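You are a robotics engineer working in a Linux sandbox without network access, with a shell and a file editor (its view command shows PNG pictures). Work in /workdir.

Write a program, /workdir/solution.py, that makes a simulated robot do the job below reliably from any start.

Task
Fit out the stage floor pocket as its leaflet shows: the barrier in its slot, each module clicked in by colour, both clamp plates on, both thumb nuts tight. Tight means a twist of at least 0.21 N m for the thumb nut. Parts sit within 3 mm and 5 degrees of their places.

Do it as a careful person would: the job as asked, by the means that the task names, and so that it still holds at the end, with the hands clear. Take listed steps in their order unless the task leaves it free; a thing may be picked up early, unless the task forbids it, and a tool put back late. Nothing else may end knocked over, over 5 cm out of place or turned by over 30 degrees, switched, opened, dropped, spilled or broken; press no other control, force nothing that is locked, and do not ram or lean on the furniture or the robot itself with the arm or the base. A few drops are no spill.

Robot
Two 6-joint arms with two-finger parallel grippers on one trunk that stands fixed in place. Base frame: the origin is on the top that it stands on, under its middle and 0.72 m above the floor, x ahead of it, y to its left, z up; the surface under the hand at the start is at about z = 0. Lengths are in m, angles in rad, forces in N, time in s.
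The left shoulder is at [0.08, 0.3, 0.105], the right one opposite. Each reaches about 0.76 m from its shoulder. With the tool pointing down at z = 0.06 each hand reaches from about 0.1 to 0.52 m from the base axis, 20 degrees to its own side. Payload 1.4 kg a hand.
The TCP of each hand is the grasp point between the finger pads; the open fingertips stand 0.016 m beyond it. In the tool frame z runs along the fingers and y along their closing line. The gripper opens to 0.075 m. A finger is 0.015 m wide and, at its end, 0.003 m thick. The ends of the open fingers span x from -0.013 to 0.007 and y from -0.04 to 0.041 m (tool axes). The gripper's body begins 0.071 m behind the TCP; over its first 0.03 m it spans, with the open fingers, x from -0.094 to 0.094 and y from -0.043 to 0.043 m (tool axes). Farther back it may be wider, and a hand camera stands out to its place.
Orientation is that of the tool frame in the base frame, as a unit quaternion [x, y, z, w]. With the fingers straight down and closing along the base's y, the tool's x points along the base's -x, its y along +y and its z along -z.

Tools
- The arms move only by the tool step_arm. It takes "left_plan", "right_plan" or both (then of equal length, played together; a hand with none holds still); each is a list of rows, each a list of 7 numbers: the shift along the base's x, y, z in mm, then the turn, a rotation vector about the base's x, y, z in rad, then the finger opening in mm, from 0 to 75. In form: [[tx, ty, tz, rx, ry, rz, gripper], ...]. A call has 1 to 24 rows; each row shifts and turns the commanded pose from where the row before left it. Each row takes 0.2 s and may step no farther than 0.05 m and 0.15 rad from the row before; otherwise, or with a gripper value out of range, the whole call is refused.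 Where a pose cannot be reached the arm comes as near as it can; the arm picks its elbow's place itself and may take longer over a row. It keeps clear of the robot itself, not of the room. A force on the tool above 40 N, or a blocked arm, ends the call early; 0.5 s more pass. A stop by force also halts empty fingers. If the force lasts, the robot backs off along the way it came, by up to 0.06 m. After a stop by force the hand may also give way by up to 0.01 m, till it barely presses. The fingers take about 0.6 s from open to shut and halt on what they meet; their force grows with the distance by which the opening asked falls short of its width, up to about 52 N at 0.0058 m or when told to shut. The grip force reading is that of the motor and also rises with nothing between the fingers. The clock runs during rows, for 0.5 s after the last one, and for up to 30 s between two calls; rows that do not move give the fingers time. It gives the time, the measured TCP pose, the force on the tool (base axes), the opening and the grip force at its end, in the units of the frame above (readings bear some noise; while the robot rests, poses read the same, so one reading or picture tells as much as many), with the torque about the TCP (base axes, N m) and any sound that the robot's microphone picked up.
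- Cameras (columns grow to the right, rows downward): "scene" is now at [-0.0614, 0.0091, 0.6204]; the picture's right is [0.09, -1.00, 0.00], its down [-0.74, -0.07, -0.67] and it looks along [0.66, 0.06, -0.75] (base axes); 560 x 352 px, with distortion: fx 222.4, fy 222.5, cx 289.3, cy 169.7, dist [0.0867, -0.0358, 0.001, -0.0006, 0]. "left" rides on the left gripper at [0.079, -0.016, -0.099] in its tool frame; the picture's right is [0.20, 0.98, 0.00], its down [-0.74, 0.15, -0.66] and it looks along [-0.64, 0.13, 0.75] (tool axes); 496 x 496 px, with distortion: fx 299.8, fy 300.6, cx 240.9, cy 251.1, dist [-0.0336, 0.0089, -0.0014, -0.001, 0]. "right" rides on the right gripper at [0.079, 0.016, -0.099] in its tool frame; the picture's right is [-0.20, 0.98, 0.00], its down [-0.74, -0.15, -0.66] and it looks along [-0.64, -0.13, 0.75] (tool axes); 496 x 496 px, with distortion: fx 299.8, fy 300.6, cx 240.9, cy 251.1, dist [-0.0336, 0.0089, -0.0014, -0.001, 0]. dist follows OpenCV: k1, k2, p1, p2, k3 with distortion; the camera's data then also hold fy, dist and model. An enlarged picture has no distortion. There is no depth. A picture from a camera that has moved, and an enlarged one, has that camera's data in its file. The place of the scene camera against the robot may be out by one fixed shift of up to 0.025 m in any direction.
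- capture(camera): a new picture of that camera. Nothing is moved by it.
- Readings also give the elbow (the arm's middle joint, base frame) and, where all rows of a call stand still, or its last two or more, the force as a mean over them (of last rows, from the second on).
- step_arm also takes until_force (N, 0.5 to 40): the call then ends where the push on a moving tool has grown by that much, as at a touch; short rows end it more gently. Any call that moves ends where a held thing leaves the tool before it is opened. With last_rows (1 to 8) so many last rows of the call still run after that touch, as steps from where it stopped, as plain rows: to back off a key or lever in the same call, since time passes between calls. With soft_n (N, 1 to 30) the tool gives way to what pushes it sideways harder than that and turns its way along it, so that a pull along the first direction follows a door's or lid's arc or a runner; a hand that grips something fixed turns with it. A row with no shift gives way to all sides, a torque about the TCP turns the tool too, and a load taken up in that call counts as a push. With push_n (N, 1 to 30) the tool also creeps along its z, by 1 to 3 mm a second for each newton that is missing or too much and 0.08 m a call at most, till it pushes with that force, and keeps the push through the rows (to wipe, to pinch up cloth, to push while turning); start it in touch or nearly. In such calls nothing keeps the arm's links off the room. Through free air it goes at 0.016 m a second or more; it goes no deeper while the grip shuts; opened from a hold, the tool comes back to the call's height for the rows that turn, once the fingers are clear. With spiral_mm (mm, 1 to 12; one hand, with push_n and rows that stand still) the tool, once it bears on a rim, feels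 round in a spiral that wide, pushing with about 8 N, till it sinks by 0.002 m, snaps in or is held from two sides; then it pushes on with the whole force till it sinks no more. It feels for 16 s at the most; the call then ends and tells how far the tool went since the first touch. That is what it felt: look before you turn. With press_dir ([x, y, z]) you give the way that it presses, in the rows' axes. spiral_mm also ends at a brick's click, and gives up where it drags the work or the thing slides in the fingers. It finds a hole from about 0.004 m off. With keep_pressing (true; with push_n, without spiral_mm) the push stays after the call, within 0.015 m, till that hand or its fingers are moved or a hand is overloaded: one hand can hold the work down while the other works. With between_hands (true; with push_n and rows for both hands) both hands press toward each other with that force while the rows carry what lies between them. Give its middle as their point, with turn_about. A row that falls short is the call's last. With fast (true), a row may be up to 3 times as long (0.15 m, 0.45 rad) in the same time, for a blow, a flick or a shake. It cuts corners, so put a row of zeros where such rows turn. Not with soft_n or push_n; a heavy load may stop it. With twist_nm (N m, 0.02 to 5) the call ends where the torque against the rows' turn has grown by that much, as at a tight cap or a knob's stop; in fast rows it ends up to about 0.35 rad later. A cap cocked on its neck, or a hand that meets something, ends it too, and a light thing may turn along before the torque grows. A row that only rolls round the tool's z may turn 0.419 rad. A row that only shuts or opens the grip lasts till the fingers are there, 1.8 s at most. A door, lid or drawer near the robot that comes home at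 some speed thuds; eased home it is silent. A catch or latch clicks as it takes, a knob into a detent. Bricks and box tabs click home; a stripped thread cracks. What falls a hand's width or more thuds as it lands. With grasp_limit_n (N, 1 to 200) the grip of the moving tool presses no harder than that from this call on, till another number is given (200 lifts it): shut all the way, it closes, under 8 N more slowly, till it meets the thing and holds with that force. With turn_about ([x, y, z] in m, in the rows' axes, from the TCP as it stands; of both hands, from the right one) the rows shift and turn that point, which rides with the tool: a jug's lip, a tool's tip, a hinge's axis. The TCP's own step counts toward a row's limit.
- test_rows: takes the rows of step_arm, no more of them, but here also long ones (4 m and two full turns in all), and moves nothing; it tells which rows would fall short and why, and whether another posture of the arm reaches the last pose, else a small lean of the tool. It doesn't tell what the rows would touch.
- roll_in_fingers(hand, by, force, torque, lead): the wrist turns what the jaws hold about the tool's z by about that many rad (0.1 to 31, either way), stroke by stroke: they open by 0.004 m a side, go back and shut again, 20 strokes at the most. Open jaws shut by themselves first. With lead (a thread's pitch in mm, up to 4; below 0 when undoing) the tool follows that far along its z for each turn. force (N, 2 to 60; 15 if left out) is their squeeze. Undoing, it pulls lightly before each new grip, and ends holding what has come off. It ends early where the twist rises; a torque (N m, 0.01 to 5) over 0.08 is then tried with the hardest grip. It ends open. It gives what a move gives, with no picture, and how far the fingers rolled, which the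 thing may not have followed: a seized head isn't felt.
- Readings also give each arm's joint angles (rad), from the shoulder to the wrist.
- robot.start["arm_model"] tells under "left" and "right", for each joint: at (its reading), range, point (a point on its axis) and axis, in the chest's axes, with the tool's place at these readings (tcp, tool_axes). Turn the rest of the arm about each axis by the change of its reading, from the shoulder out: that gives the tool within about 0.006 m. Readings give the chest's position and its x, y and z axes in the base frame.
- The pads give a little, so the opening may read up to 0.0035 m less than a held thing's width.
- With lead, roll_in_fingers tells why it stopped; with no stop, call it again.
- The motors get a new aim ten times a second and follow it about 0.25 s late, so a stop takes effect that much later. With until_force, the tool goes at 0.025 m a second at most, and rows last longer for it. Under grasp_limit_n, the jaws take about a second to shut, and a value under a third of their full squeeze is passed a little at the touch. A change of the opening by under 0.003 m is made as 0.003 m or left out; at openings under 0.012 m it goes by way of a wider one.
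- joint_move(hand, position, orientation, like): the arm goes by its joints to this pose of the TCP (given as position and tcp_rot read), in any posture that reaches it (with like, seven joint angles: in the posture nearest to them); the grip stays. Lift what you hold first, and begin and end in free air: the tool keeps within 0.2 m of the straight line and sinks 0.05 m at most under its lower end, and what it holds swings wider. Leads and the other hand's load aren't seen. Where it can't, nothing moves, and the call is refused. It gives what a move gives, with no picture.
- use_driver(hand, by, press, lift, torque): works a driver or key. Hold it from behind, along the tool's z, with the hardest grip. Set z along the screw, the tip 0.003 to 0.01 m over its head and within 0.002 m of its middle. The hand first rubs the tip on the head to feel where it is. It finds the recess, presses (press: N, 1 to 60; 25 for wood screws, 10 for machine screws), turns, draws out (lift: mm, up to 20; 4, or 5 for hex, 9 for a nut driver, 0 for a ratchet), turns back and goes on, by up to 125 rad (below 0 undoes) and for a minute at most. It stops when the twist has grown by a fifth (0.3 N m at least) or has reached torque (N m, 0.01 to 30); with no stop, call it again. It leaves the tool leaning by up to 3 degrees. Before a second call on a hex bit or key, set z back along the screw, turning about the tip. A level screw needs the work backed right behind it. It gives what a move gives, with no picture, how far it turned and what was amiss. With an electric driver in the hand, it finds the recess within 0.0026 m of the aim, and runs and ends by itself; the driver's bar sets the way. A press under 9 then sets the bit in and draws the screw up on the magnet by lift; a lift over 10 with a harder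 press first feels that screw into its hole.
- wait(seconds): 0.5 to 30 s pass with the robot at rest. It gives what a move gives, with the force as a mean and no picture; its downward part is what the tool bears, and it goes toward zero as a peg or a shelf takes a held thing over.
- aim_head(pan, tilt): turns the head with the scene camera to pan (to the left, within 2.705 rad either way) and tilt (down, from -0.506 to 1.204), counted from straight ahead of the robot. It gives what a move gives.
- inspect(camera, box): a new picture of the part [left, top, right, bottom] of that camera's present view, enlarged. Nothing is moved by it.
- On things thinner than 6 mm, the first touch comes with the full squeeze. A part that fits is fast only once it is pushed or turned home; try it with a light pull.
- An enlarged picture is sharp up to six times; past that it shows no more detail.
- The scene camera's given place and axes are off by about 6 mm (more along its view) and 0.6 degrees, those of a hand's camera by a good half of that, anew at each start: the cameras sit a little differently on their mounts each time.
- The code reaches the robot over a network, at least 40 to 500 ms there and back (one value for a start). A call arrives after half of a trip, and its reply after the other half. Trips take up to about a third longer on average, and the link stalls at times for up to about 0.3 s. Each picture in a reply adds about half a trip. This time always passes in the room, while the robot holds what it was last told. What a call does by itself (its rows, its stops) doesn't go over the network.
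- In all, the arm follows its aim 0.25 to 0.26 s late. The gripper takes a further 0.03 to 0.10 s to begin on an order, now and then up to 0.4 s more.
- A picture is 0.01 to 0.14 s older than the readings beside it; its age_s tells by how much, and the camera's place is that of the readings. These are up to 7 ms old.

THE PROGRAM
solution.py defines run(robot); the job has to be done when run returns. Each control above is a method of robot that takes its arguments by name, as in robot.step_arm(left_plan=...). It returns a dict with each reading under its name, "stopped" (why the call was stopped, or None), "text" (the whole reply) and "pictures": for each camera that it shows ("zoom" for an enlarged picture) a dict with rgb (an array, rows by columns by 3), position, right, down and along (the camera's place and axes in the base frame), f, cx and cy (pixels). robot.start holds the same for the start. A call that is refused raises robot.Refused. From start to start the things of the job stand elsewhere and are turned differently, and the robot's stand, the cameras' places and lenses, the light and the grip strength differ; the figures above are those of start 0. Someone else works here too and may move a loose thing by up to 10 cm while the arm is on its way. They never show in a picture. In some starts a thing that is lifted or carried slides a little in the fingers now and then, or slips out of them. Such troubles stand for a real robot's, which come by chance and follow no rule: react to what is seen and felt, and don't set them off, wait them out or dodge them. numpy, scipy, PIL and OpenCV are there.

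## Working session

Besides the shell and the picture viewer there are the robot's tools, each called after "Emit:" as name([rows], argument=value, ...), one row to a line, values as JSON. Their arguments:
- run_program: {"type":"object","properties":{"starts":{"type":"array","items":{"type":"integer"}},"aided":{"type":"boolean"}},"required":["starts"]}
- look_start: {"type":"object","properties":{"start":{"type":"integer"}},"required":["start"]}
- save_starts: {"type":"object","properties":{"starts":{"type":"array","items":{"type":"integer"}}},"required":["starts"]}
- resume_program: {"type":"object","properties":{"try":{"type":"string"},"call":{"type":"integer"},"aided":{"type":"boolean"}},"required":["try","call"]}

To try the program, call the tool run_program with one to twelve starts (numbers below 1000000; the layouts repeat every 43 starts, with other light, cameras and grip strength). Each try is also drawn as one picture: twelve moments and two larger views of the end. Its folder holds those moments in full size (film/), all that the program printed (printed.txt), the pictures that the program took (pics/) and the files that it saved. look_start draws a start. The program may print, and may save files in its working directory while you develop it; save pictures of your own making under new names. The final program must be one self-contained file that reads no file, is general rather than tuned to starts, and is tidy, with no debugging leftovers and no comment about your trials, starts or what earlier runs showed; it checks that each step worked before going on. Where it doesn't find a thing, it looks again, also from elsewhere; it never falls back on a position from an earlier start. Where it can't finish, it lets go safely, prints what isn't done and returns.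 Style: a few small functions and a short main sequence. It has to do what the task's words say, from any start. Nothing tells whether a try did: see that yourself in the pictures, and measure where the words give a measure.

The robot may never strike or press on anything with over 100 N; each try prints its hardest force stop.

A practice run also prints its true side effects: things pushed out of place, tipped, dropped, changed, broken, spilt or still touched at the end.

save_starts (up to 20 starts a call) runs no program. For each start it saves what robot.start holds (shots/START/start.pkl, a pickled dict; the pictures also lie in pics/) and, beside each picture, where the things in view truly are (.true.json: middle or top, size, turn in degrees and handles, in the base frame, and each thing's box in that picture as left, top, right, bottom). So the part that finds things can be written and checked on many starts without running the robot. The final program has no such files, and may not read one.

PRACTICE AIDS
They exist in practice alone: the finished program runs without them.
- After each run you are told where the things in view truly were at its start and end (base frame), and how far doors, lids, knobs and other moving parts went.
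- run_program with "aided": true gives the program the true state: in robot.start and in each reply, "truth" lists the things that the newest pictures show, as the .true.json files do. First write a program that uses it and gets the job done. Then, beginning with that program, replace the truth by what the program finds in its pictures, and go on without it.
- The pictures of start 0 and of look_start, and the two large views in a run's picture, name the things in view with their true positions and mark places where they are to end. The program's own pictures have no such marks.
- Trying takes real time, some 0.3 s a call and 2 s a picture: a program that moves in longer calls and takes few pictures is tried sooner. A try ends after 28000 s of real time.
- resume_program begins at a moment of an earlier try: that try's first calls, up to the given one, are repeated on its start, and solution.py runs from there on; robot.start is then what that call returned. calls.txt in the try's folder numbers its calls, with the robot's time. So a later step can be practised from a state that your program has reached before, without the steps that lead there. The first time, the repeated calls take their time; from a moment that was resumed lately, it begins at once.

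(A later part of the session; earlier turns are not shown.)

```bash
cd /workdir && cat src/a_geometry.py src/b_parts.py
```

```text
"""Fit out the stage floor pocket: barrier, eight modules, two clamp plates, two thumb nuts.

Lengths are in mm. Poses are 4 x 4 matrices in the pocket's frame unless said otherwise: its origin
is on the table under the pocket's middle, x runs along it to the right, y away from the yellow edge.
The head camera maps the parts; the hand cameras guide every grip and every fit.
"""
import collections
import contextlib
import functools
import itertools
import re

import cv2
import numpy as np
from numpy.linalg import inv, norm
from scipy.optimize import least_squares
from scipy.spatial import ConvexHull, KDTree
from scipy.spatial.transform import Rotation

# ---------------------------------------------------------------- geometry

X, Y, Z = np.eye(3)
DEG = np.pi / 180


class Trouble(Exception):
    """A step did not work out."""


class Impasse(Exception):
    """The job cannot go on."""


class Jam(Trouble):
    """A part, still in the hand, did not go in."""


def pose(place=(0, 0, 0), turn=(0, 0, 0)):
    T = np.eye(4)
    T[:3, :3] = cv2.Rodrigues(np.array(turn, float))[0]
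    T[:3, 3] = place
    return T


def turn_of(T):
    return Rotation.from_matrix(T[:3, :3]).as_rotvec()


def turn_about(point, turn):
    return pose(point, turn) @ pose(-np.asarray(point, float))


def carry(T, points):
    return np.asarray(points, float) @ T[:3, :3].T + T[:3, 3]


def change(A, B):
    """Shift and turn that take pose A to pose B, in the axes both are given in."""
    return np.r_[B[:3, 3] - A[:3, 3], turn_of(B @ inv(A))]


def moved(T, step):
    return pose(step[:3]) @ turn_about(T[:3, 3], step[3:]) @ T


def raised(T, height):
    return pose(height * Z) @ T


def unit(v):
    return v / (norm(v, axis=-1, keepdims=True) + 1e-12)


def dot(a, b):
    return (a * b).sum(-1)


class Solid:
    """The convex hull of some corners, which may also offer edges for the cameras to match."""

    def __init__(self, corners, edges=None):
        self.corners = np.array(corners, float)
        self.planes = np.unique(ConvexHull(self.corners).equations.round(5), axis=0)
        self.edges = edges

    def distance(self, points):
        return (points @ self.planes[:, :3].T + self.planes[:, 3]).max(-1)

    def hides(self, eye, points, shrink):
        start = self.planes[:, :3] @ eye + self.planes[:, 3] + shrink
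        rate = (points - eye) @ self.planes[:, :3].T + 1e-9
        cut = -start / rate
        return np.where(rate < 0, cut, 0).max(1) < np.where(rate > 0, cut, 1).min(1).clip(max=1)

    def probes(self, step):
        """Points on the edges and diagonals, for testing against other solids."""
        pairs = itertools.combinations(self.corners, 2)
        points = np.vstack([np.linspace(a, b, int(norm(a - b) / step) + 2) for a, b in pairs])
        points = points[self.distance(points) > -0.1]
        return points[np.unique((points / (step / 2)).round(), axis=0, return_index=True)[1]]


def line(a, b, step=3.0):
    """Edge samples from a to b, as rows of a point and a direction."""
    a, b = np.array(a, float), np.array(b, float)
    count = max(int(norm(b - a) / step), 1)
    share = (np.arange(count) + 0.5) / count
    return np.c_[a + share[:, None] * (b - a), np.tile(unit(b - a), (count, 1))]


def chain(points, step=3.0):
    return np.vstack([line(a, b, step) for a, b in zip(points, points[1:])])


def circle(x, y, z, radius, count=24):
    angle = np.linspace(0, 2 * np.pi, count + 1)
    return np.c_[x + radius * np.cos(angle), y + radius * np.sin(angle), np.full(count + 1, z)]


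def ring(x, y, z, radius, count=24):
    return chain(circle(x, y, z, radius / np.cos(np.pi / count), count), 99)


def oblong(x, y, z, width, depth):
    signs = (-1, -1), (1, -1), (1, 1), (-1, 1), (-1, -1)
    return np.array([(x + a * width / 2, y + b * depth / 2, z) for a, b in signs])


def box(low, high, rounding=None, step=3.0):
    """A box; given the rounding of its edges, these are matched in pictures."""
    middle, half = np.add(high, low) / 2, np.subtract(high, low) / 2

    def edges(eye):
        found = []
        for along, first, second in (X, Y, Z), (Y, Z, X), (Z, X, Y):
            for a, b in itertools.product((first, -first), (second, -second)):
                spine = middle + (a + b) * (half - rounding)
                fronts = [(eye - spine) @ face > 0 for face in (a, b)]
                if any(fronts):
                    out = unit(a + b if all(fronts) else np.cross(along, eye - spine))
                    at = spine + rounding * out * np.sign(out @ (a + b))
                    found.append(line(at - along * (half - rounding), at + along * (half - rounding), step))
        return np.vstack(found) if found else np.zeros((0, 6))

    signs = np.array(list(itertools.product((-1, 1), repeat=3)))
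    cuts = 0.6 * rounding * (1 - np.eye(3)) if rounding else [0]
    return Solid(np.vstack([middle + signs * (half - cut) for cut in cuts]), None if rounding is None else edges)


def rod(x, y, low, high, radius, matched=False):
    """An upright cylinder; if matched, its flanks and its upper rim are matched in pictures."""
    def edges(eye):
        toward = np.r_[eye[:2] - (x, y), 0]
        near = min(radius / (norm(toward) + 1e-9), 1)
        sides = [radius * (near * unit(toward) + s * np.sqrt(1 - near ** 2) * np.cross(Z, unit(toward)))
                 for s in (-1, 1)]
        flanks = [line(side + (x, y, low), side + (x, y, high), 2) for side in sides]
        return np.vstack(flanks + [ring(x, y, high, radius)])

    corners = [circle(x, y, z, radius, 12)[1:] for z in (low, high)]
    return Solid(np.vstack(corners), edges if matched else None)


class Shape:
    """Solids with their drawn lines, the flat patches that lack their colour, and sides that are blank."""

    def __init__(self, solids, marks=(), patches=(), blanks=()):
        self.solids, self.marks, self.patches, self.blanks = solids, list(marks), patches, blanks
        self.corners = np.vstack([solid.corners for solid in solids])
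        self.middle = (self.corners.min(0) + self.corners.max(0)) / 2
        self.radius = norm(self.corners - self.middle, axis=1).max()
        self.area = ConvexHull(self.corners).area / 4

    def hides(self, eye, points, shrink=0.6):
        return np.any([solid.hides(eye, points, shrink) for solid in self.solids], axis=0)

    def edges(self, eye):
        found = np.vstack(self.marks + [solid.edges(eye) for solid in self.solids if solid.edges])
        return found[~self.hides(eye, found[:, :3])]

    def distance(self, points):
        return np.min([solid.distance(points) for solid in self.solids], axis=0)

    def probes(self):
        return np.vstack([solid.probes(max(9, self.radius / 14)) for solid in self.solids])
# ---------------------------------------------------------------- the parts and the robot's shape

FLOOR, DECK, SHOULDER, STUD_TOP, ROW = 24, 43.5, 60, 86, 46
COLUMNS = -98, -42, 42, 98
LABELS = {ROW: ("orange", "white", "white", "orange"), -ROW: ("red", "blue", "yellow", "green")}


def star(z, angles=range(0, 361, 6)):
    """The outline of a thumb nut's six lobes."""
    angle = np.array(angles) * DEG
    radius = 13.8 + 1.7 * np.cos(6 * angle)
    return np.c_[radius * np.cos(angle), radius * np.sin(angle), np.full(len(angle), z)]


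STUDS = Shape([rod(0, y, *size) for y in LABELS for size in ((DECK, SHOULDER, 8), (SHOULDER, STUD_TOP, 4))])
POCKET = Shape(
    [box((-135, -80, 3), (135, 80, DECK), 0, 5)] + STUDS.solids,
    [chain(oblong(0, 0, DECK, 201.6, 5.6), 5), line((-135, -70, DECK), (135, -70, DECK), 5)]
    + [chain(oblong(x, y, DECK, 35.6, 35.6), 4) for x in COLUMNS for y in LABELS]
    + [chain(oblong(x, y, DECK, 32, 12), 4) for x in COLUMNS for y in (-20, 20)])
WALLS = Shape(
    [box((-135, -80, 0), (135, 80, FLOOR))]
    + [box((-135, s * y, 0), (135, s * end, DECK)) for s in (-1, 1) for y, end in ((3, 28), (64, 80))]
    + [box((x - half, s * 28, 0), (x + half, s * 64, DECK))
       for s in (-1, 1) for x, half in ((-125, 10), (-70, 10), (0, 24), (70, 10), (125, 10))])
MODULE = Shape(
    [box((-17, -17, 1.8), (17, 17, 35.8), 1.7, 2.5), box((-15.5, -15.5, 0), (15.5, 15.5, 1.8)),
     rod(0, 0, 35.8, 44.2, 14, True), rod(0, 0, 44.2, 46, 12.2)],
    [chain(oblong(0, 0, 0, 31, 31)), ring(0, 0, 46, 10.5)],
    [(oblong(0, 0, 0, 31, 31), -Z), (circle(0, 0, 46, 10.5), Z)],
    [pose(turn=k * np.pi / 2 * Z) @ pose((17, 0, 19), np.pi / 2 * Y) for k in range(4)])
WHITE_MODULE = Shape(MODULE.solids, MODULE.marks[:1], MODULE.patches[:1], MODULE.blanks)
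BARRIER = Shape([box((-100, -2, 0), (100, 2, 42), 0)])
PLATE = Shape([box((-125, -24, 0), (125, 24, 7), 0, 4)],
              [ring(x, 0, 7, 15) for x in COLUMNS] + [ring(0, 0, 7, 4.75, 12)],
              [(circle(x, 0, 7, 14), Z) for x in COLUMNS])
NUT = Shape(
    [Solid(np.vstack([star(z, np.add((-30, -6, 6, 30), lobe + end)) for z in (6.5, 18) for end in (0, 180)]))
     for lobe in (0, 60, 120)] + [rod(0, 0, 0, 6.5, 8.5)],
    [chain(star(18), 99), chain(star(6.5), 99), ring(0, 0, 18, 5.2, 16), ring(0, 0, 0, 5.2, 16), ring(0, 0, 0, 8.5)],
    [(circle(0, 0, 18, 5.2), Z), (circle(0, 0, 0, 5.2), -Z)])
BLOCK = Shape([box((-60, -20, -6), (60, 20, 14))])
BATTENS = Shape([box((x - 8, -30, -16), (x + 8, 30, 0)) for x in (-72, 72)])
LEAFLET = Shape([Solid([(x, y, z) for x in (-210, 210) for y, z in ((0, 0), (140, 265), (193, 0))])])

# A finger in the tool's axes, y counted outward from the jaw: its outline, and slices through it.
FINGER_OUTLINE = ((-49.8, 3.2, -32), (-27.6, 1.4, -8), (-7.3, 1, 16), (4.7, 1, 16), (4.7, 3.8, 16),
                  (5.1, 8.5, -12), (5.3, 23.3, -48))
FINGER_SLICES = ((16, -8, 7, 4), (-12, -31, 7, 9), (-48, -66, 7, 24), (-71, -90, 7, 32))
PALM = [box((-94, -45, -98), (10, 45, -71)), rod(-44, 0, -200, -98, 34)]
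HAND_EXTREMES = [(x, y, z) for x, z, half in ((-94, -71, 45), (-78, -200, 20), (97, -86, 30)) for y in (-half, half)]
POST = Shape([rod(-25, 0, 0, 25, 60), rod(-35, 0, 25, 300, 28)])
ARM_FOOT = Shape([box((-38, -100, 0), (38, 100, 4)), rod(0, 0, 0, 140, 42)])
UPPER_ARM = Shape([rod(0, 0, -30, 300, 42)])
FOREARM = Shape([box((-40, -40, 20), (280, 40, 100))])


@functools.lru_cache(None)
def hand_shape(side, gap):
    """Fingers, palm and camera in the tool's frame."""
    fingers = [Solid([(x, s * (gap / 2 + y), z) for z, back, front, thick in pair
                      for x in (back, front) for y in (0, thick)])
               for s in (-1, 1) for pair in zip(FINGER_SLICES, FINGER_SLICES[1:])]
    camera = box((64, -16 * side - 14, -120), (97, -16 * side + 14, -86))
    return Shape(fingers + PALM + [camera])


class Thing:
    """A shape at a pose."""
    colour = None

    def __init__(self, shape, at):
        self.shape, self.at = shape, at

    def middle(self):
        return carry(self.at, self.shape.middle)

    def heights(self):
        return carry(self.at, self.shape.corners)[:, 2]


def gap_between(first, second, enough=30):
    """How far two things are apart, up to that much; below zero where they overlap."""
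    for a, b in (first, second), (second, first):
        points = carry(inv(b.at) @ a.at, a.shape.probes)
        near = ((points > b.shape.corners.min(0) - enough) & (points < b.shape.corners.max(0) + enough)).all(1)
        if near.any():
            enough = max(min(enough, b.shape.distance(points[near]).min()), -5)
    return enough


def hidden(eye, points, things, shrink=-0.8):
    mask = np.zeros(len(points), bool)
    for thing in things:
        back = inv(thing.at)
        mask |= thing.shape.hides(carry(back, eye), carry(back, points), shrink)
    return mask


class Assembly:
    """Things that are matched to a picture as one."""
    middle = np.zeros(3)

    def __init__(self, things):
        self.things, self.eye, self.found = things, np.zeros(3), None

    def edges(self, eye):
        if norm(eye - self.eye) > 3:
            self.eye, self.found = eye, np.vstack([self.edges_of(thing, eye) for thing in self.things])
        return self.found

    def edges_of(self, thing, eye):
        edges = thing.shape.edges(carry(inv(thing.at), eye))
        edges = np.c_[carry(thing.at, edges[:, :3]), edges[:, 3:] @ thing.at[:3, :3].T]
        return edges[~hidden(eye, edges[:, :3], [other for other in self.things if other is not thing], 0.3)]


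def grip(tips, yaw, pitch, deeper=None):
    """A tool pose, turned and then pitched about its closing line.

    The fingertips reach down to that point, or else pass through it by so much.
    """
    over = 7 * abs(np.sin(pitch * DEG)) if deeper is None else 0
    turned = pose(tips + over * Z, yaw * DEG * Z) @ pose(turn=pitch * DEG * Y)
    return turned @ pose((16 - (deeper or 0)) * Z, np.pi * X)


def either_way(*sizes):
    return sorted({sign * size for size in sizes for sign in (1, -1)})


def tumbles(tips, leans, repeat):
    return [(tip, lean, repeat) for tip in tips for lean in leans]


class Part(Thing):
    """A thing to be fitted.

    rests: how it is laid out, each as (turn about x, turn about y, yaw that repeats it), in degrees.
    falls: how else it may lie on the table. askew: how it may lie on or against other things.
    sides: which of its axes may point up when it is laid on its side.
    stand: what it is laid out on, and laid_at: how high.
    grips: tool poses in its frame by which it can be fitted. shifts: those by which it can only be moved.
    lift: how far above its seat the fitting begins. turns: in how many ways it goes into its seat.
    relief: how well a hand camera tells its height. certain: the support from which on a match is believed.
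    worth_a_relay: the cost of a direct move above which it is rather laid down and gripped anew.
    """
    stand, laid_at, sides, relief, certain, worth_a_relay = None, 0, [], 1, 0.48, 18

    def __init__(self, shape, colour):
        super().__init__(shape, None)
        self.colour, self.tip = colour, np.zeros(3)
        self.seat = self.under = self.source = self.fell = None

    def __str__(self):
        return f"{self.colour} {type(self).__name__.lower()}"

    def width(self, hold):
        return np.ptp(self.shape.corners @ hold[:3, 1])

    def ways(self, fallen):
        """How it may lie on the table, each with its height."""
        laid_out = [(*way, self.laid_at) for way in self.rests]
        return laid_out + [(*way, 0) for way in self.falls] * fallen

    def put(self, at):
        """Note where the part lies, and its stand if it lies on one."""
        self.at = at
        if self.stand and at is not None and abs(at[2, 3] - self.laid_at) < 1 and at[2, 2] > 0.999:
            self.under = Thing(self.stand, at)

    def lose(self, near):
        self.at, self.fell = None, near

    def lies_squarely(self):
        return np.abs(self.at[2, :3]).max() > 0.9999 and self.heights().min() < self.laid_at + 1


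class Barrier(Part):
    rests, falls, stand, laid_at, lift, turns = [(0, 0, 180)], [(90, 0, 180), (0, 0, 180)], BLOCK, 6, 30, 2
    askew, sides, worth_a_relay = tumbles(range(0, 180, 30), either_way(0, 9, 18), 180), [Y, -Y], 1000
    grips = [grip((x, 0, 25), yaw, pitch) for x, yaw in ((45, 0), (-45, 180)) for pitch in (0, 12, -12, 24)]
    shifts = [pose((x, 0, 21), face * np.pi / 2 * X) @ grip((0, 0, -0.8), yaw, pitch)
              for x in either_way(40, 65) for face in (1, -1) for yaw in (0, 180) for pitch in either_way(0, 18, 36)]

    @property
    def relief(self):
        return 1 if self.at is None or abs(self.at[2, 2]) < 0.9 else 0.04


class Module(Part):
    rests, falls, lift, turns = [(0, 0, 90), (90, 0, 360)], [(180, 0, 90)], 28, 4
    askew = tumbles((0, 180), [0], 90) + tumbles(np.arange(22.5, 180, 22.5), (-22, 0, 22, 45), 360)
    sides = [X, Y, -X, -Y]
    grips = [grip((0, 0, 23), yaw, pitch) for yaw in range(0, 360, 90) for pitch in either_way(0, 9, 18)]
    shifts = ([grip((0, 0, 18), yaw, pitch, 3) for yaw in range(0, 360, 90)
               for pitch in either_way(40, 45, 50, 60, 75, 90, 105, 120, 135, 160)]
              + [pose(23 * Z, yaw * DEG * Z) @ pose(turn=np.pi / 2 * X) @ grip((0, 0, 0), flip, pitch, 4)
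                 for yaw in range(0, 360, 90) for flip in (0, 180) for pitch in either_way(0, 15, 30, 45)])


class Plate(Part):
    rests, falls, stand, laid_at, lift, turns = [(0, 0, 180)], [(0, 0, 180)], BATTENS, 16, 36, 2
    askew, certain = tumbles(either_way(0, 20, 40), either_way(0, 9, 18), 180), 0.72
    grips = [grip((0, 0, z), yaw, pitch) for z in (-3, 1.2) for yaw in (0, 180) for pitch in either_way(0, 12, 24)]
    shifts = [grip((x, 0, z), yaw, pitch) for x in either_way(0, 20, 45, 70) for z in (-3, 1.2) for yaw in (0, 180)
              for pitch in either_way(0, 18, 30, 38)]


class Nut(Part):
    rests, falls, lift, turns = [(0, 0, 60)], [(90, 0, 360), (180, 0, 60)], 30, 12
    askew = tumbles((0, 180), [0], 60) + tumbles(np.arange(22.5, 180, 22.5), (0, 25), 360)
    sides = [Y, -Y]
    grips = [grip((0, 0, 6), yaw, pitch) for yaw in range(0, 360, 60) for pitch in either_way(0, 10, 20)]
    shifts = ([grip((0, 0, 3), yaw, pitch) for yaw in range(0, 360, 30) for pitch in either_way(30, 38)]
              + [grip((0, 0, 11), yaw, pitch, 1) for yaw in range(0, 360, 30)
                 for pitch in either_way(45, 60, 90, 120, 135, 165)])
```

```bash
cd /workdir && cat src/d_arm.py src/e_way.py
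```

```text
# ---------------------------------------------------------------- the arms

SIDES = {"left": 1, "right": -1}
LOW = np.array([-2.4, -1.3, 0.7, -1.45, 0.15, -2.0])
HIGH = np.array([1.5, 1.9, 2.95, 1.485, 2.99, 2.0])
FRICTION = np.array([0.38, 1.1, 1.05, 1.05, 1.05, 0.85]) * DEG
STIFFNESS = np.array([80, 80, 80, 80, 12, 12]) * 1000.0
OFFSET_DOUBT = np.r_[15, 15, np.full(6, 2.5 * DEG)]
PLAY_DOUBT = np.r_[1, 1, 1, np.full(3, 0.3 * DEG)]
PARKED = np.array([-1.95, 0.15, 1.55, 1.42, np.pi / 2, 0])


def links(side, q):
    """The frames of shoulder, elbow, wrist and tool in the robot's base frame."""
    shoulder = pose((60, 300 * side, 0), -side * q[0] * Z) @ pose((20, 0, 105), q[1] * Y)
    elbow = shoulder @ pose((0, 0, 264), (q[2] - np.pi / 2) * Y)
    wrist = elbow @ pose((245, 0, 60), q[3] * Y)
    flange = wrist @ pose((74, 0, 0), side * (q[4] - np.pi / 2) * Z) @ pose((166.4, 0, 0), -side * q[5] * X)
    return shoulder, elbow, wrist, flange @ pose((0, 0, -44), np.pi / 2 * Y)


def joints_for(side, T):
    """The joint angles for one or many tool poses in the base frame, whatever the joints' limits."""
    x, y, z, place = (T[..., :3, k] for k in range(4))
    wrist = place - 44 * x - 166.4 * z - (60, 300 * side, 105)
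    yaw = np.arctan2(wrist[..., 1], wrist[..., 0])
    out = np.stack([np.cos(yaw), np.sin(yaw), 0 * yaw], -1)
    pitch = np.arctan2(-z[..., 2], dot(z, out))
    up = out * np.sin(pitch)[..., None] + Z * np.cos(pitch)[..., None]
    far, high = dot(wrist, out) - 20 - 74 * np.cos(pitch), wrist[..., 2] + 74 * np.sin(pitch)
    forearm = np.hypot(245, 60)
    bend = np.arccos(np.clip((far ** 2 + high ** 2 - 264 ** 2 - forearm ** 2) / (2 * 264 * forearm), -1, 1))
    shoulder = np.arctan2(far, high) - np.arctan2(forearm * np.sin(bend), 264 + forearm * np.cos(bend))
    elbow = bend + np.arctan2(60, 245)
    lean = np.arcsin(np.clip(dot(z, np.cross(Z, out)), -1, 1))
    return np.stack([-side * yaw, shoulder, elbow, pitch - shoulder - elbow + np.pi / 2,
                     np.pi / 2 + side * lean, -side * np.arctan2(dot(y, up), -dot(x, up))], -1)


class Arm:
    """One arm: moves it against its joints' friction, and knows where its hand truly is."""

    def __init__(self, robot, name, base):
        self.robot, self.name, self.side = robot, name, SIDES[name]
        self.base = self.rough_base = base
        self.sightings, self.spread = [], np.diag(OFFSET_DOUBT ** 2)
        self.offset, self.play, self.lead, self.lean = np.zeros((4, 6))
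        self.opening, self.heard, self.shunned = 75, "", []
        self.held = self.held_gap = self.grasp = None
        self.read(robot.start)
        self.given_mount = inv(self.as_read(self.q)) @ View(robot.start["pictures"][name]).given
        self.mount, self.tint = self.given_mount, np.ones(3)

    def as_read(self, q):
        return links(self.side, q)[-1]

    def tool(self, q=None):
        return self.base @ self.as_read((self.q if q is None else q) + self.offset + self.play)

    def carried(self):
        return self.tool() @ self.grasp

    def solve(self, tool):
        return joints_for(self.side, inv(self.base) @ tool) - self.offset - self.play

    def reach(self, tool):
        """As solve, but where the wrist's range ends the tool leans outward about its TCP."""
        axis = unit(np.cross(tool[:3, 3] - self.foot(), Z))
        for lean in np.arange(0, 70, 1.5) * DEG:
            q = self.solve(turn_about(tool[:3, 3], lean * axis) @ tool)
            if q[3] <= HIGH[3] and q[2] >= LOW[2]:
                break
        return np.clip(q, LOW, HIGH)

    def foot(self):
        return carry(self.base, (60, 300 * self.side, 0))

    def fixtures(self):
        feet = [Thing(ARM_FOOT, self.base @ pose((60, 300 * side, 0))) for side in SIDES.values()]
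        return feet + [Thing(POST, self.base)]

    def read(self, reply):
        q = np.delete(reply[self.name + "_joint angles"], 2)
        place = self.as_read(q)[:3, 3]
        rate = np.array([self.as_read(q + 1e-4 * e)[:3, 3] - place for e in np.eye(6)]).T / 1e-4
        miss = np.array(reply[self.name + "_position"]) * 1000 - place
        self.q = q + rate.T @ np.linalg.solve(rate @ rate.T + 1e4 * np.eye(3), miss)
        self.gap = reply[self.name + "_finger_gap"] * 1000
        self.force = self.base[:3, :3] @ reply[self.name + "_contact_force"]  #dev
        self.moment = self.base[:3, :3] @ reply[self.name + "_moment"]  #dev
        self.reply = reply
        self.listen(reply)

    def listen(self, reply):
        self.heard += " ".join(re.findall(r"heard: .*", reply["text"]))

    def rows(self, aims, opening):
        poses = [self.as_read(q) for q in [self.q + self.lead] + list(aims)]
        return [[*map(float, change(a, b)), float(opening)] for a, b in zip(poses, poses[1:])]

    def refusals(self, path, opening):
        """The places in a path of up to 24 postures at which the robot would keep from meeting itself."""
        reply = self.robot.test_rows(**{self.name + "_plan": self.rows(path, opening)})
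        short = str(reply.get(self.name + " hand would fall short", ""))
        return [int(row) - 1 for row in re.findall(r"\d+", short.split("(")[0])]

    def send(self, aims, rests=0, **options):
        """Take the commanded joint angles through the aims; tells whether all rows were run."""
        steps = [self.q + self.lead]
        start = self.q  #dev
        for goal in aims:
            step = change(self.as_read(steps[-1]), self.as_read(goal))
            count = int(max(norm(step[:3]) / 40, norm(step[3:]) / 0.142, np.abs(goal - steps[-1]).max() / 0.142)) + 1
            steps += list(np.linspace(steps[-1], goal, count + 1)[1:])
        steps += steps[-1:] * rests
        rows = self.rows(steps[1:], self.opening)
        for first in range(0, len(rows), 24):
            self.read(self.robot.step_arm(**{self.name + "_plan": rows[first:first + 24]}, **options))
            note("call", self, start, steps[-1], len(rows), options)  #dev
            halted = self.reply["stopped"] or any("reach" in key for key in self.reply)
            self.lead = np.zeros(6) if halted else steps[:first + 25][-1] - self.q
            if self.held and (self.gap < self.held_gap / 2 or "held thing left" in self.reply["text"]):
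                self.lose()
            bent = re.search(r"row (\d+): joint 4 at its end", self.reply["text"])
            if bent and not self.reply["stopped"]:
                rest = np.array(steps[first + int(bent[1]):])
                rest[:, 3] = rest[:, 3].clip(max=min(rest[0, 3], self.q[3]) - 0.02)
                return rest[0, 3] > HIGH[3] - 0.15 and self.send(rest, **options)
            if halted:
                return False
        return True

    def take(self, part, across):
        """Note that the fingers have shut across the part, and so have squared and centred it."""
        grasp = inv(self.tool()) @ part.at
        self.held, self.held_gap = part, self.gap
        self.grasp = turn_about(10 * Z, np.cross(grasp[:3, :3] @ across, Y)) @ grasp
        self.grasp[:3, 3] -= Y * (carry(self.grasp, part.shape.middle) @ Y)

    def lose(self):
        part, self.held, self.lean = self.held, None, np.zeros(6)
        part.lose(carry(self.carried(), part.shape.middle))
        raise Trouble(f"the {part} has slipped out of the fingers")

    def follow(self, path, rests=1, push=None, **options):
        """Take the joints themselves along the path, leading each by what its friction holds back.

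        With a push (N), the hand is taken to be in touch, and comes to press so by the path's end.
        """
        q, lead, aims = self.q, np.clip(self.lead - self.lean, -FRICTION, FRICTION), []
        lean = np.zeros(6) if push is None else self.lean_for(path[-1], push)
        for goal, share in zip(path, np.linspace(0, 1, len(path) + 1)[1:]):
            moving = np.abs(goal - q) > 0.1 * DEG
            lead = np.where(moving, np.sign(goal - q) * FRICTION, lead)
            q = np.where(moving, goal, q)
            aims.append(q + lead + self.lean + share * (lean - self.lean))
        done = self.send(aims, rests, **options)
        if done and push is None:
            self.lead = np.clip((self.lead + lead) / 2, -FRICTION, FRICTION)
        self.lean = lean * done
        return done

    def go(self, *tools, step=8, **options):
        """Move the tool in straight lines through these poses."""
        path = []
        for start, end in zip((self.tool(),) + tools, tools):
            path += straight(self, start, end, step)
        return self.follow(path, **options)

    def settle(self, tool):
        """Move the tool there, and make up for what the joints' friction leaves over."""
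        for _ in range(3):
            if norm(change(tool, self.tool())[:3]) > 2.5:
                self.go(tool)

    def is_parked(self):
        return np.abs(self.q - PARKED).max() < 0.15

    def bring(self, *places, **options):
        """Move what the hand holds through these poses."""
        return self.go(*(at @ inv(self.grasp) for at in places), **options)

    def open(self, width):
        self.opening = float(np.clip(width, 0, 75))
        self.send([], 2)

    def lean_for(self, q, force):
        """How far the joints' aims must lie beyond q to press so with the fingertips, or with what they hold."""
        point = carry(self.grasp, self.held.tip) if self.held else 16 * Z
        rate = np.array([carry(self.tool(q + 1e-4 * e) - self.tool(q), point) for e in np.eye(6)]) / 1e-4
        return rate @ force / STIFFNESS

    def relax(self):
        """Stop pressing."""
        self.send([self.q + self.lead / 2, self.q], 1)
        self.lean = np.zeros(6)

    def capture(self, box=None):
        """A picture from the hand camera, placed by the arm's readings at that moment."""
        reply = self.robot.inspect(camera=self.name, box=box) if box else self.robot.capture(camera=self.name)
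        view = View(reply["pictures"]["zoom" if box else self.name])
        q = joints_for(self.side, view.given @ inv(self.given_mount))
        self.lead, self.q = self.lead + self.q - q, q
        self.listen(reply)
        view.at, view.tint = self.tool() @ self.mount, self.tint
        note("view", self, reply)  #dev
        return view

    def body(self):
        """The hand as it stands in its own camera's way."""
        return Thing(Shape(hand_shape(self.side, round(self.gap)).solids[:-1]), self.tool())

    def limbs(self):
        shoulder, elbow = links(self.side, self.q + self.offset)[:2]
        return [Thing(UPPER_ARM, self.base @ shoulder), Thing(FOREARM, self.base @ elbow), self.body()]

    def camera_if(self, errors, q):
        return pose((*errors[:2], 0)) @ self.rough_base @ self.as_read(q + errors[2:]) @ self.mount

    def errors(self):
        return np.r_[(self.base - self.rough_base)[:2, 3], self.offset]

    def doubt(self):
        """How far the camera's pose may be out, as the root of its covariance."""
        errors = self.errors()
        rate = np.array([change(self.camera_if(errors, self.q), self.camera_if(errors + 1e-4 * e, self.q))
                         for e in np.eye(8)]).T / 1e-4
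        return np.linalg.cholesky(rate @ self.spread @ rate.T + np.diag(PLAY_DOUBT ** 2))

    def learn(self, camera):
        """Take the camera's true pose: refit the joints' offsets to all such poses, and call the rest play."""
        self.sightings = [(q, at) for q, at in self.sightings if np.abs(q - self.q).max() > 0.25][-20:]
        self.sightings.append((self.q, camera))

        def misses(errors):
            return np.concatenate([errors / OFFSET_DOUBT] + [
                change(self.camera_if(errors, q), at) / PLAY_DOUBT for q, at in self.sightings])

        fit = least_squares(misses, self.errors(), x_scale=OFFSET_DOUBT, loss="soft_l1", f_scale=2, max_nfev=8)
        self.base, self.offset = pose((*fit.x[:2], 0)) @ self.rough_base, fit.x[2:]
        self.spread = inv(fit.jac.T @ fit.jac)

    def trust(self, camera):
        self.play = joints_for(self.side, inv(self.base) @ camera @ inv(self.mount)) - self.q - self.offset

    def find_mount(self):
        """Find where the camera truly sits on the hand, from the outline of the open fingers."""
        view = self.capture()
        view.at = self.given_mount
        outline = [chain((np.add(FINGER_OUTLINE, (0, self.gap / 2, 0)) * (1, s, 1)), 2) for s in (-1, 1)]
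        doubt = np.kron(np.eye(2), view.at[:3, :3]) * (2.5, 2.5, 4.5, 0.003, 0.003, 0.003)
        found = seek_edges(view, Shape(PALM, outline), np.eye(4), doubt, pivot=view.at[:3, 3])
        note("mount", self.name, found.support, change(self.given_mount, inv(found.at) @ self.given_mount))  #dev
        if found.support > 0.6:
            self.mount = inv(found.at) @ self.given_mount
        return found.support > 0.6
# ---------------------------------------------------------------- finding the way

def clearance(arm, q, things, gap=None, enough=30):
    """The least distance from the hand, and from what it holds, to the things, the robot and the table."""
    tool = arm.tool(q)
    checks = [(Thing(hand_shape(arm.side, round(max(arm.opening, arm.gap) if gap is None else gap)), tool), [])]
    if arm.held and gap is None:
        upper_arm = Thing(UPPER_ARM, arm.base @ links(arm.side, q + arm.offset)[0])
        checks.append((Thing(arm.held.shape, tool @ arm.grasp), [upper_arm]))
    for body, more in checks:
        enough = min(enough, 2.5 * carry(body.at, body.shape.corners)[:, 2].min())
        for thing in things + arm.fixtures() + more:
            if norm(body.middle() - thing.middle()) < body.shape.radius + thing.shape.radius + enough:
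                enough = min(enough, gap_between(body, thing, max(enough, 1)))
    return enough


def straight(arm, start, end, step=8):
    """Joint angles along a straight move of the tool."""
    whole = change(start, end)
    count = int(max(norm(whole[:3]), 150 * norm(whole[3:])) / step) + 1
    return [arm.reach(moved(start, whole * share)) for share in np.arange(1, count + 1) / count]


def way_out(arm, q, height, radius):
    """Joint angles from q on: straight up to that height, then in to that distance from the arm's foot."""
    start = arm.tool(q)
    over = raised(start, max(height - start[2, 3], 0))
    out = (over[:3, 3] - arm.foot()) * (1, 1, 0)
    inside = pose(-unit(out) * max(norm(out) - radius, 0)) @ over
    return [q] + [q for a, b in ((start, over), (over, inside)) if norm(a - b) > 1 for q in straight(arm, a, b, 20)]


def thinned(path, count):
    return [path[k] for k in np.unique(np.linspace(0, len(path) - 1, count).round().astype(int))]


def route(arm, goal, things):
    """A way for the joints to the goal: up, across and down, as low and as direct as is safe."""
    tight = min(clearance(arm, q, things, enough=7) for q in (arm.q, goal))
    found = []
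    for radius, height in itertools.product((900, 330, 230), (0, 90, 120, 150, 190, 250)):
        out, back = way_out(arm, arm.q, height, radius), way_out(arm, goal, height, radius)
        across = list(np.linspace(out[-1], back[-1], int(np.abs(back[-1] - out[-1]).max() / 0.08) + 2))
        room = 20
        for q in across:
            room = room if room < -3 else min(room, clearance(arm, q, things, enough=20))
        if room >= -3:
            scrape = tight - 2 - min(clearance(arm, q, things, enough=7) for q in out + back)
            path = out[1:-1] + across + back[-2::-1]
            if scrape < 5 and not arm.refusals(thinned(path, 24), arm.opening):
                found.append((min(room, 20 if scrape <= 0 else -scrape), -len(found), path))
                if found[-1][0] >= 20:
                    break
    if not found:
        raise Trouble("there is no free way")
    note("route", arm.name, max(found)[0], radius, height)  #dev
    return max(found)[2]


def pointing_down(place, bearing):
    """The tool's pose with the fingers straight down and the camera on that side."""
    return pose(place, bearing * Z) @ pose(turn=np.pi * X)
```

```bash
cd /workdir && cat src/g_cell.py src/g_plan.py
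```

```text
# ---------------------------------------------------------------- the workplace

class Cell:
    """The robot and all that it knows of the table."""

    def __init__(self, robot):
        self.robot, self.pocket, self.strays = robot, Thing(POCKET, np.eye(4)), []
        self.leaflet = self.whole = self.overview = self.head_doubt = self.table = self.attempt = None
        self.base = inv(self.locate_pocket())
        self.arms = [Arm(robot, name, self.base) for name in SIDES]
        modules = [Module(WHITE_MODULE if colour == "white" else MODULE, colour)
                   for colour in sorted(sum(LABELS.values(), ()))]
        self.parts = ([Barrier(BARRIER, "red")] + modules
                      + [Nut(NUT, "purple") for _ in LABELS] + [Plate(PLATE, "dark") for _ in LABELS])

    def locate_pocket(self):
        """The pocket's pose in the robot's base frame."""
        for pan in 0, 0.6, -0.6:
            self.robot.aim_head(pan=pan, tilt=0.9)
            view = View(self.robot.capture(camera="scene")["pictures"]["scene"])
            rough = find_pocket(view, (400, 0), 450, np.arange(0, 360, 4) * DEG)
            found = seek_edges(view, POCKET, rough.at, (4, 4, 8, 0.01, 0.01, 0.03))
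            if found.support > 0.6:
                return pose(found.at[:3, 3] * (1, 1, 0), turn_of(found.at)[2] * Z)
        raise Trouble("the pocket is not to be seen")

    def fitted(self):
        return [part for part in self.parts if part.seat is not None]

    def things(self, *apart):
        """All that is known to stand on the table, apart from these and from what the hands hold."""
        apart += tuple(arm.held for arm in self.arms)
        things = [self.pocket, self.leaflet] + self.strays + [part.under for part in self.parts] + self.parts
        return [thing for thing in things if thing and thing.at is not None and thing not in apart]

    def robot_body(self):
        return self.arms[0].fixtures() + [limb for arm in self.arms for limb in arm.limbs()]

    def other(self, arm):
        return self.arms[arm is self.arms[0]]

    def travel(self, arm, goal):
        """Take this arm to the goal; the other one is parked first, unless it holds something out."""
        other = self.other(arm)
        if goal is not PARKED:
            self.park(other)
        things = self.things() + ([] if other.is_parked() else other.limbs())
        things += [Thing(other.held.shape, other.carried())] if other.held else []
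        for _ in range(3):
            path = route(arm, goal, things)
            arm.play = np.zeros(6)
            if arm.follow(path):
                return
        raise Trouble("the arm was stopped on its way")

    def park(self, *arms):
        for arm in arms:
            if not (arm.is_parked() or arm.held):
                self.travel(arm, PARKED)

    def reluctance(self, arm, postures):
        """A cost for postures that come close to the robot itself: it is asked about them, and about one closer."""
        hand = Thing(hand_shape(arm.side, 75), arm.tool(postures[-1]))
        nearest = min(arm.fixtures(), key=lambda thing: gap_between(hand, thing, 70))
        if gap_between(hand, nearest, 70) >= 70:
            return 0
        self.park(self.other(arm))
        closer = pose(10 * unit((nearest.at[:3, 3] - hand.middle()) * (1, 1, 0)))
        margin = [arm.reach(closer @ arm.tool(q)) for q in postures[::-1]]
        refused = arm.refusals(list(np.linspace(arm.q, postures[0], 12)[1:-1]) + postures + margin, 75)
        return np.inf if set(refused) & set(range(10, 10 + len(postures))) else 8 * (max(refused, default=0) >= 10)

    def enlarge(self, corners, tile):
        """What the head camera sees between these corners, put together from tiles of that size."""
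        pixels = self.whole.pixels(corners)
        low, high = pixels.min(0).clip(0, self.whole.size), pixels.max(0).clip(0, self.whole.size)
        tile = np.minimum(np.round(self.whole.focal[0] * np.array(tile)), high - low)
        starts = [np.linspace(a, b - c, int((b - a - 8.1) / (c - 8)) + 1) for a, b, c in zip(low, high, tile)]
        boxes = [np.r_[start, start + tile].astype(int).tolist() for start in itertools.product(*starts)]
        view = View(stitch([self.robot.inspect(camera="scene", box=box)["pictures"]["zoom"] for box in boxes]))
        view.at, view.tint = self.whole.at, self.whole.tint
        held = [Thing(arm.held.shape, arm.carried()) for arm in self.arms if arm.held]
        found = seek_edges(view, Assembly([self.pocket] + self.fitted()), np.eye(4),
                           self.head_doubt, self.robot_body() + held, view.at[:3, 3])
        note("head view", len(boxes), found.support, found.count, change(view.at, inv(found.at) @ view.at) * D57)  #dev
        if found.support > 0.5:
            view.at = self.whole.at = inv(found.at) @ view.at
            self.head_doubt = np.minimum(self.head_doubt, (1.5, 1.5, 1.5, 0.002, 0.002, 0.002))
        return view

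    def close_up(self):
        """The pocket as the head camera sees it, enlarged."""
        return self.enlarge(box((-140, -85, 20), (140, 85, 100)).corners, (0.8, 0.5))

    def photograph(self, aside):
        """The table as the head camera sees it, enlarged."""
        ahead = carry(inv(self.base), (aside, -40, 0)) + 60 * X
        self.robot.aim_head(pan=float(np.arctan2(ahead[1], ahead[0])), tilt=float(np.arctan2(620, norm(ahead))))
        self.whole = View(self.robot.capture(camera="scene")["pictures"]["scene"])
        self.whole.at, self.head_doubt = self.base @ self.whole.given, (6, 6, 6, 0.009, 0.009, 0.009)
        view = self.enlarge(oblong(aside, -60, 0, 1040, 640), (0.8, 0.5))
        view.tint = self.whole.tint = self.overview.tint if self.overview else deck_tint(view, self.robot_body())
        return view

    def follow_pocket(self):
        """If the pocket has been moved since the head last turned, move the frame of all poses with it."""
        view = View(self.robot.capture(camera="scene")["pictures"]["scene"])
        view.at, shape = self.whole.at, Assembly([self.pocket] + self.fitted())
        kept, *tries = (seek_edges(view, shape, np.eye(4), (size, size, 0.1, 1e-3, 1e-3, size / 400), self.robot_body())
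                        for size in (1, 8, 25, 60))
        found = max(tries)
        note("follow", kept.support, found.support, found.at)  #dev
        if found.support > max(kept.support + 0.1, 0.7):
            back = inv(pose(found.at[:3, 3] * (1, 1, 0), turn_of(found.at)[2] * Z))
            self.base = back @ self.base
            for thing in self.things(self.pocket, *self.fitted()):
                thing.at = back @ thing.at
            for arm in self.arms:
                arm.base, arm.rough_base = back @ arm.base, back @ arm.rough_base
                arm.sightings = [(q, back @ at) for q, at in arm.sightings]

    def survey(self, aside=0):
        """Map the loose parts with the head camera; after the first time they may also have fallen over."""
        self.park(*self.arms)
        self.strays, again = [], self.overview is not None
        if again:
            self.follow_pocket()
        view = self.photograph(aside)
        blind = [self.pocket] + self.robot_body() + self.fitted()
        self.overview, self.leaflet = view, self.leaflet or Thing(LEAFLET, find_leaflet(view, blind).at)
        blind.append(self.leaflet)
        loose = sorted((part for part in self.parts if part.seat is None), key=lambda part: part.colour not in PAINTS)
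        for _, alike in itertools.groupby(loose, str):
            alike = list(alike)
            found = detect(view, alike[0], blind, alike[0].ways(again))
            found = [match for match in found if match.support > alike[0].certain and norm(match.at[:2, 3]) < 600]
            for part, match in itertools.zip_longest(alike, found[:len(alike)]):
                part.put(match and levelled(part, match.at, surely=True))
                note("found", part, match and match.support, part.at)  #dev
                blind += [part] if match else []
        self.table = (view.votes("wood") > -0.5) | covered(view, self.robot_body() + self.things(self.leaflet))

    def look_for_fallen(self, part, seat):
        """Look in the overview for a part that has fallen into its seat, or on or against other things."""
        view, others = self.overview, self.things() + self.robot_body()
        checkpoint(self, f"lost{STATE['n']}", part=self.parts.index(part), seat=seat, truth=STATE.get("truth"))  #dev
        seated = seek_edges(view, part.shape, raised(seat, 5), (2, 1.5 * part.relief, 6, 0.02, 0.05, 0.02), others)
        blind = lookalikes(part, others)
        score = rated(view, colour_votes(view, part.colour, blind), part.shape, seated, blind).support
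        found = detect_askew(view, part, others, [30], part.fell)
        note("fallen seated", seated.support, seated.count, score, seated.at)  #dev
        if seated.support > 0.7 and score > found.support - 0.25:
            part.at = seated.at
        elif found.support > part.certain - 0.15:
            part.at = settled(view, part.shape, found.at, [Thing(WALLS, np.eye(4))] + self.fitted())
        note("fallen", part, part.at, part.at is not None and part.middle(), "true", part.at is not None and true_of(self, part))  #dev

    def search(self, part):
        """Look for a part with the hand cameras: round where it fell, and then all over the table."""
        looks = []
        if part.fell is not None:
            arm = min(self.arms, key=lambda arm: norm(arm.foot() - part.fell))
            toward = np.arctan2(*(arm.foot() - part.fell)[1::-1])
            looks += [(arm, part.fell * (1, 1, 0) + 150 * Z, toward + swing) for swing in (0, 1.3, -1.3)]
        for swing, arm in itertools.product((-0.6, 0.3, 1.1, -1.4), self.arms):
            bearing = turn_of(self.base)[2] + swing * arm.side
            looks.append((arm, arm.foot() + carry(pose(turn=bearing * Z), (200, 0, 190)), bearing + np.pi))
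        for arm, place, bearing in looks:
            with contextlib.suppress(Trouble):
                self.travel(arm, arm.reach(pointing_down(place, bearing)))
            view = arm.capture()
            sight_pocket(self, arm, view)
            others = [arm.body()] + arm.fixtures() + self.things()
            found = max(detect(view, part, others, part.ways(True)), default=Match(None))
            if found.support < part.certain and part.fell is not None:
                found = detect_askew(view, part, others, (0, 35, 65), part.fell)
            note("search", part, found.support, found.at)  #dev
            if found.support > part.certain:
                return part.put(levelled(part, found.at))

    def find(self, name, seat):
        """The loose part of that name to take next; looks again while one of them is missing."""
        alike = [part for part in self.parts if str(part) == name and part.seat is None]
        for look in (lambda part: self.survey(), lambda part: self.look_for_fallen(part, seat), self.search,
                     lambda part: self.survey(-250), lambda part: self.survey(250)):
            missing = [part for part in alike if part.at is None]
            if missing:
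                missing[0].fell = next((part.fell for part in alike if part.fell is not None), None)
                look(missing[0])
        known = [part for part in alike if part.at is not None]
        if not known:
            raise Impasse(f"the {name} is not to be found")
        return min(known, key=lambda part: (part.lies_squarely(), norm(part.middle() - seat[:3, 3])))

    def calibrate(self, arm):
        """Find the errors of the arm's joints, from looks at the pocket out of three directions."""
        toward = np.arctan2(*arm.foot()[1::-1])
        for swing, height in (0, 150), (-1, 170), (1, 130), (-0.5, 190), (0.5, 160):
            place = carry(pose(turn=toward * Z), (50 + 60 * np.cos(swing), 60 * np.sin(swing), height))
            if len(arm.sightings) < 3:
                with contextlib.suppress(Trouble):
                    self.travel(arm, arm.reach(pointing_down(place, toward + swing)))
                    view = arm.capture()
                    if sight_pocket(self, arm, view):
                        arm.tint = deck_tint(view, self.things(self.pocket) + [arm.body()])
        if not arm.sightings:
            raise Trouble(f"the {arm.name} hand's camera does not find the pocket")

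    def free_spots(self, part, count):
        """Some places on bare table, roomy and far apart, each with the room round it."""
        places = np.array([(x, y, 0) for x in range(-540, 541, 20) for y in range(-400, 101, 20)], float)
        pixels = self.overview.pixels(places[:, None] + circle(0, 0, 0, 35, 8))
        wood = sample(self.table.astype(np.uint8), pixels) * self.overview.within(pixels)
        things = self.things(part) + self.arms[0].fixtures()
        room = np.min([thing.shape.distance(carry(inv(thing.at), places + 10 * Z)) for thing in things], axis=0)
        near = np.min([norm(places - arm.foot(), axis=1) for arm in self.arms], axis=0)
        ahead = carry(inv(self.base), places)[:, 0]
        keep = (wood.mean(1) > 0.7) & (room > 55) & (ahead > 150) & (abs(near - 320) < 160)
        places, room, chosen = places[keep], room[keep], []
        for k in np.argsort(norm(places, axis=1) / 6 - np.minimum(room, 110)):
            if len(chosen) < count and all(norm(places[k] - places[other]) > 55 for other in chosen):
                chosen.append(k)
        return places[chosen], room[chosen]


def over_pocket(at):
    return abs(at[0, 3]) < 135 and abs(at[1, 3]) < 80
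# ---------------------------------------------------------------- choosing grips

ALOFT = 115  # how high a fallen barrier is passed from hand to hand


def extremes(tools):
    """The outermost points of the hand in these poses, by [..., axis, point]."""
    return tools[..., :3, :3] @ np.transpose(HAND_EXTREMES) + tools[..., :3, 3:]


def strain(arm, tools):
    """A cost for tool poses near the arm's own foot, near its joints' limits, or like those that gave trouble."""
    q = arm.solve(tools)
    spare = np.minimum(q - LOW, HIGH - q) / (0.3, 0.3, 0.3, 0.15, 0.3, 0.25)
    to_foot = norm((extremes(tools) - arm.foot()[:, None])[..., :2, :], axis=-2).min(-1)
    cost = (np.clip(1 - spare, 0, 1) ** 2).sum(-1) * 3 + (np.maximum(125 - to_foot, 0) / 15) ** 2
    for tool in arm.shunned:
        cost += 5 * (norm((tools - tool) / (0.5, 0.5, 0.5, 70), axis=(-2, -1)) < 1)
    return np.where((spare > 0).all(-1), cost, np.inf)


def grip_costs(cell, part, places, holds, lift):
    """What speaks against holding the part so at these places, by [arm, place, hold]; obstacles apart."""
    tools = places[:, None] @ holds
    over = tools + lift * np.outer((0, 0, 1, 0), (0, 0, 0, 1))
    cost = np.array([np.maximum(strain(arm, tools), strain(arm, over)) for arm in cell.arms])
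    from_above = (tools[..., 2, 2] < -0.6) & (extremes(tools)[..., 2, :].min(-1) > 5)
    cost += np.where(from_above, 2 * (1 + tools[..., 2, 2]), np.inf)
    return cost + abs(holds[:, 0, 3]) / 15 * isinstance(part, Plate)


def passing_costs(cell, part, places, holds, giver):
    """As grip_costs, where that arm holds the part out from the side and the other takes its other end."""
    tools, cost = places[:, None] @ holds, grip_costs(cell, part, places, holds, 40)
    cost[cell.arms.index(giver)] = np.where(abs(tools[..., 2, 2]) < 0.4, strain(giver, tools), np.inf)
    leftward = (tools - places[:, None])[..., :3, 3] @ cell.base[:3, 1]
    return cost + np.where([leftward > 25, leftward < -25], 3 - abs(leftward) / 30, np.inf)


def obstacles(cell, part, place):
    """What a hand must keep clear of while it holds the part there."""
    return cell.things(part, cell.pocket) + [Thing(STUDS, np.eye(4)) if over_pocket(place) else cell.pocket]


def obstacle_cost(cell, arm, part, place, hold):
    """What the things round that place, and the robot itself, have against holding the part so."""
    others, gap = obstacles(cell, part, place), min(part.width(hold) + 12, 75)
    postures = [arm.reach(raised(place, height) @ hold) for height in (30, 0)]
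    spare = min(clearance(arm, q, others, gap, 20) for q in postures)
    if place is not part.at and not over_pocket(place):
        spare = min([spare] + [gap_between(Thing(part.shape, place), thing) - 15 for thing in others + arm.fixtures()])
    needed = -4 if place is part.at and part.fell is not None else 2.5
    if spare < needed or clearance(arm, postures[1], [cell.pocket], gap, 5) < -2:
        return np.inf
    return cell.reluctance(arm, postures) + (20 / spare - 1 if spare > 2.5 else 17 - 4 * spare)


def relay_places(cell, part):
    """Poses on bare table in which the part may be laid down for another grip, and what each costs."""
    sides, upward = sorted(part.sides, key=lambda up: -up @ part.at[2, :3]), part.at[2, 2]
    if not isinstance(part, Barrier):
        sides = sides if upward < -0.5 else sides[:int(upward < 0.9)]
    ways = [] if isinstance(part, Barrier) and upward < 0.9 else [np.eye(4)]
    ways += [pose(turn=np.pi / 2 * np.cross(up, Z)) for up in sides]
    turns = [pose(turn=yaw * DEG * Z) @ way @ pose(-part.shape.middle) for way in ways for yaw in range(0, 360, 30)]
    turns = np.array([raised(at, -carry(at, part.shape.corners)[:, 2].min()) for at in turns])
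    spots, room = cell.free_spots(part, 48 // len(ways))
    places = np.reshape([pose(spot) @ turns for spot in spots], (-1, 4, 4))
    return places, np.repeat(30 / room + norm(spots, axis=1) / 500, len(turns))


def cheapest_moves(cost, seats):
    """The cheapest chain of moves (side, hold, from, to) from place 0 to one of the next so many places."""
    left = np.full(cost.shape[1], np.inf)
    left[1:1 + seats] = 0
    onward = []
    for _ in range(4):
        onward.append(cost + left[:, None])
        left = np.minimum(left, 8 + (cost + onward[-1].min(1, keepdims=True)).min((0, 2)))
    moves, place, total = [], 0, left[0]
    while np.isfinite(left[place]) and left[place] > 0:
        after = onward.pop()
        side, hold = np.unravel_index((cost[:, place] + after.min(1)).argmin(), after[:, 0].shape)
        moves.append((side, hold, place, after[side, :, hold].argmin()))
        place = moves[-1][3]
    return moves, total


def free_moves(cost, seats, obstacle, checked):
    """As cheapest_moves, with the obstacles reckoned in wherever they come to matter."""
    best = [], np.inf
    for count in range(400):
        moves, total = cheapest_moves(cost, seats)
        if total >= best[1] - 0.5 - count / 20:
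            break
        for end in {(side, place, hold) for side, hold, *ends in moves for place in ends} - checked:
            extra = obstacle(*end)
            cost[end] += extra
            total += extra
            checked.add(end)
        best = (moves, total) if total < best[1] else best
    return best


def taking_costs(cell, part, holds):
    """What taking the part costs by [arm, hold], and the tool's poses; these are skewed where reach is short."""
    for arm in cell.arms:
        if arm.held is part:
            cost = passing_costs(cell, part, part.at[None], holds, arm)[:, 0]
            cost[cell.arms.index(arm)] = np.inf
            return cost, np.array([holds, holds])
    skews = np.array([0, 5, -5, 10, -10, 15, -15])
    skewed = np.array([holds @ turn_about(12 * Z, skew * DEG * X) for skew in skews])
    cost = np.hstack([grip_costs(cell, part, part.at[None], some, 10) for some in skewed]) + abs(skews)[:, None] / 1.5
    return cost.min(1), skewed[cost.argmin(1), np.arange(len(holds))]


Move = collections.namedtuple("Move", "arm taking hold place")


def plan_move(cell, part, seats):
    """The first move on the best way to one of the seats, regrips allowed for."""
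    holds, places, checked = np.array(part.grips + part.shifts), [part.at] + seats, set()
    taking, takes = taking_costs(cell, part, holds)
    fitting = grip_costs(cell, part, np.array(seats), holds, part.lift) + 15 * (1 + holds[:, 2, 2])
    fitting[:, :, len(part.grips):] = np.inf

    def obstacle(side, place, hold):
        return obstacle_cost(cell, cell.arms[side], part, places[place], holds[hold] if place else takes[side, hold])

    cost = np.hstack([taking[:, None], fitting])
    moves, total = free_moves(cost, len(seats), obstacle, checked)
    if total > part.worth_a_relay:
        relays, price = relay_places(cell, part)
        more = [grip_costs(cell, part, relays[k:k + 96], holds, 20) + price[k:k + 96, None]
                for k in range(0, len(relays), 96)]
        places += list(relays)
        if isinstance(part, Barrier):
            aloft = [cell.base @ pose((x, y, ALOFT), yaw * DEG * Z) for x in (200, 240, 280, 320)
                     for y in range(-160, 161, 40) for yaw in either_way(50, 70, 90, 110, 130)]
            more += [passing_costs(cell, part, np.array(aloft), holds, giver) for giver in cell.arms]
            places += 2 * aloft
        moves = free_moves(np.hstack([cost] + more), len(seats), obstacle, checked)[0] or moves
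    if not moves:
        raise Trouble(f"no grip gets the {part} to its seat")
    note("plan", part, len(checked), " ".join(f"{m[0]}:{m[1]}" for m in moves), places[moves[0][3]])  #dev
    side, hold, _, place = moves[0]
    return Move(cell.arms[side], takes[side, hold], holds[hold], places[place])
```

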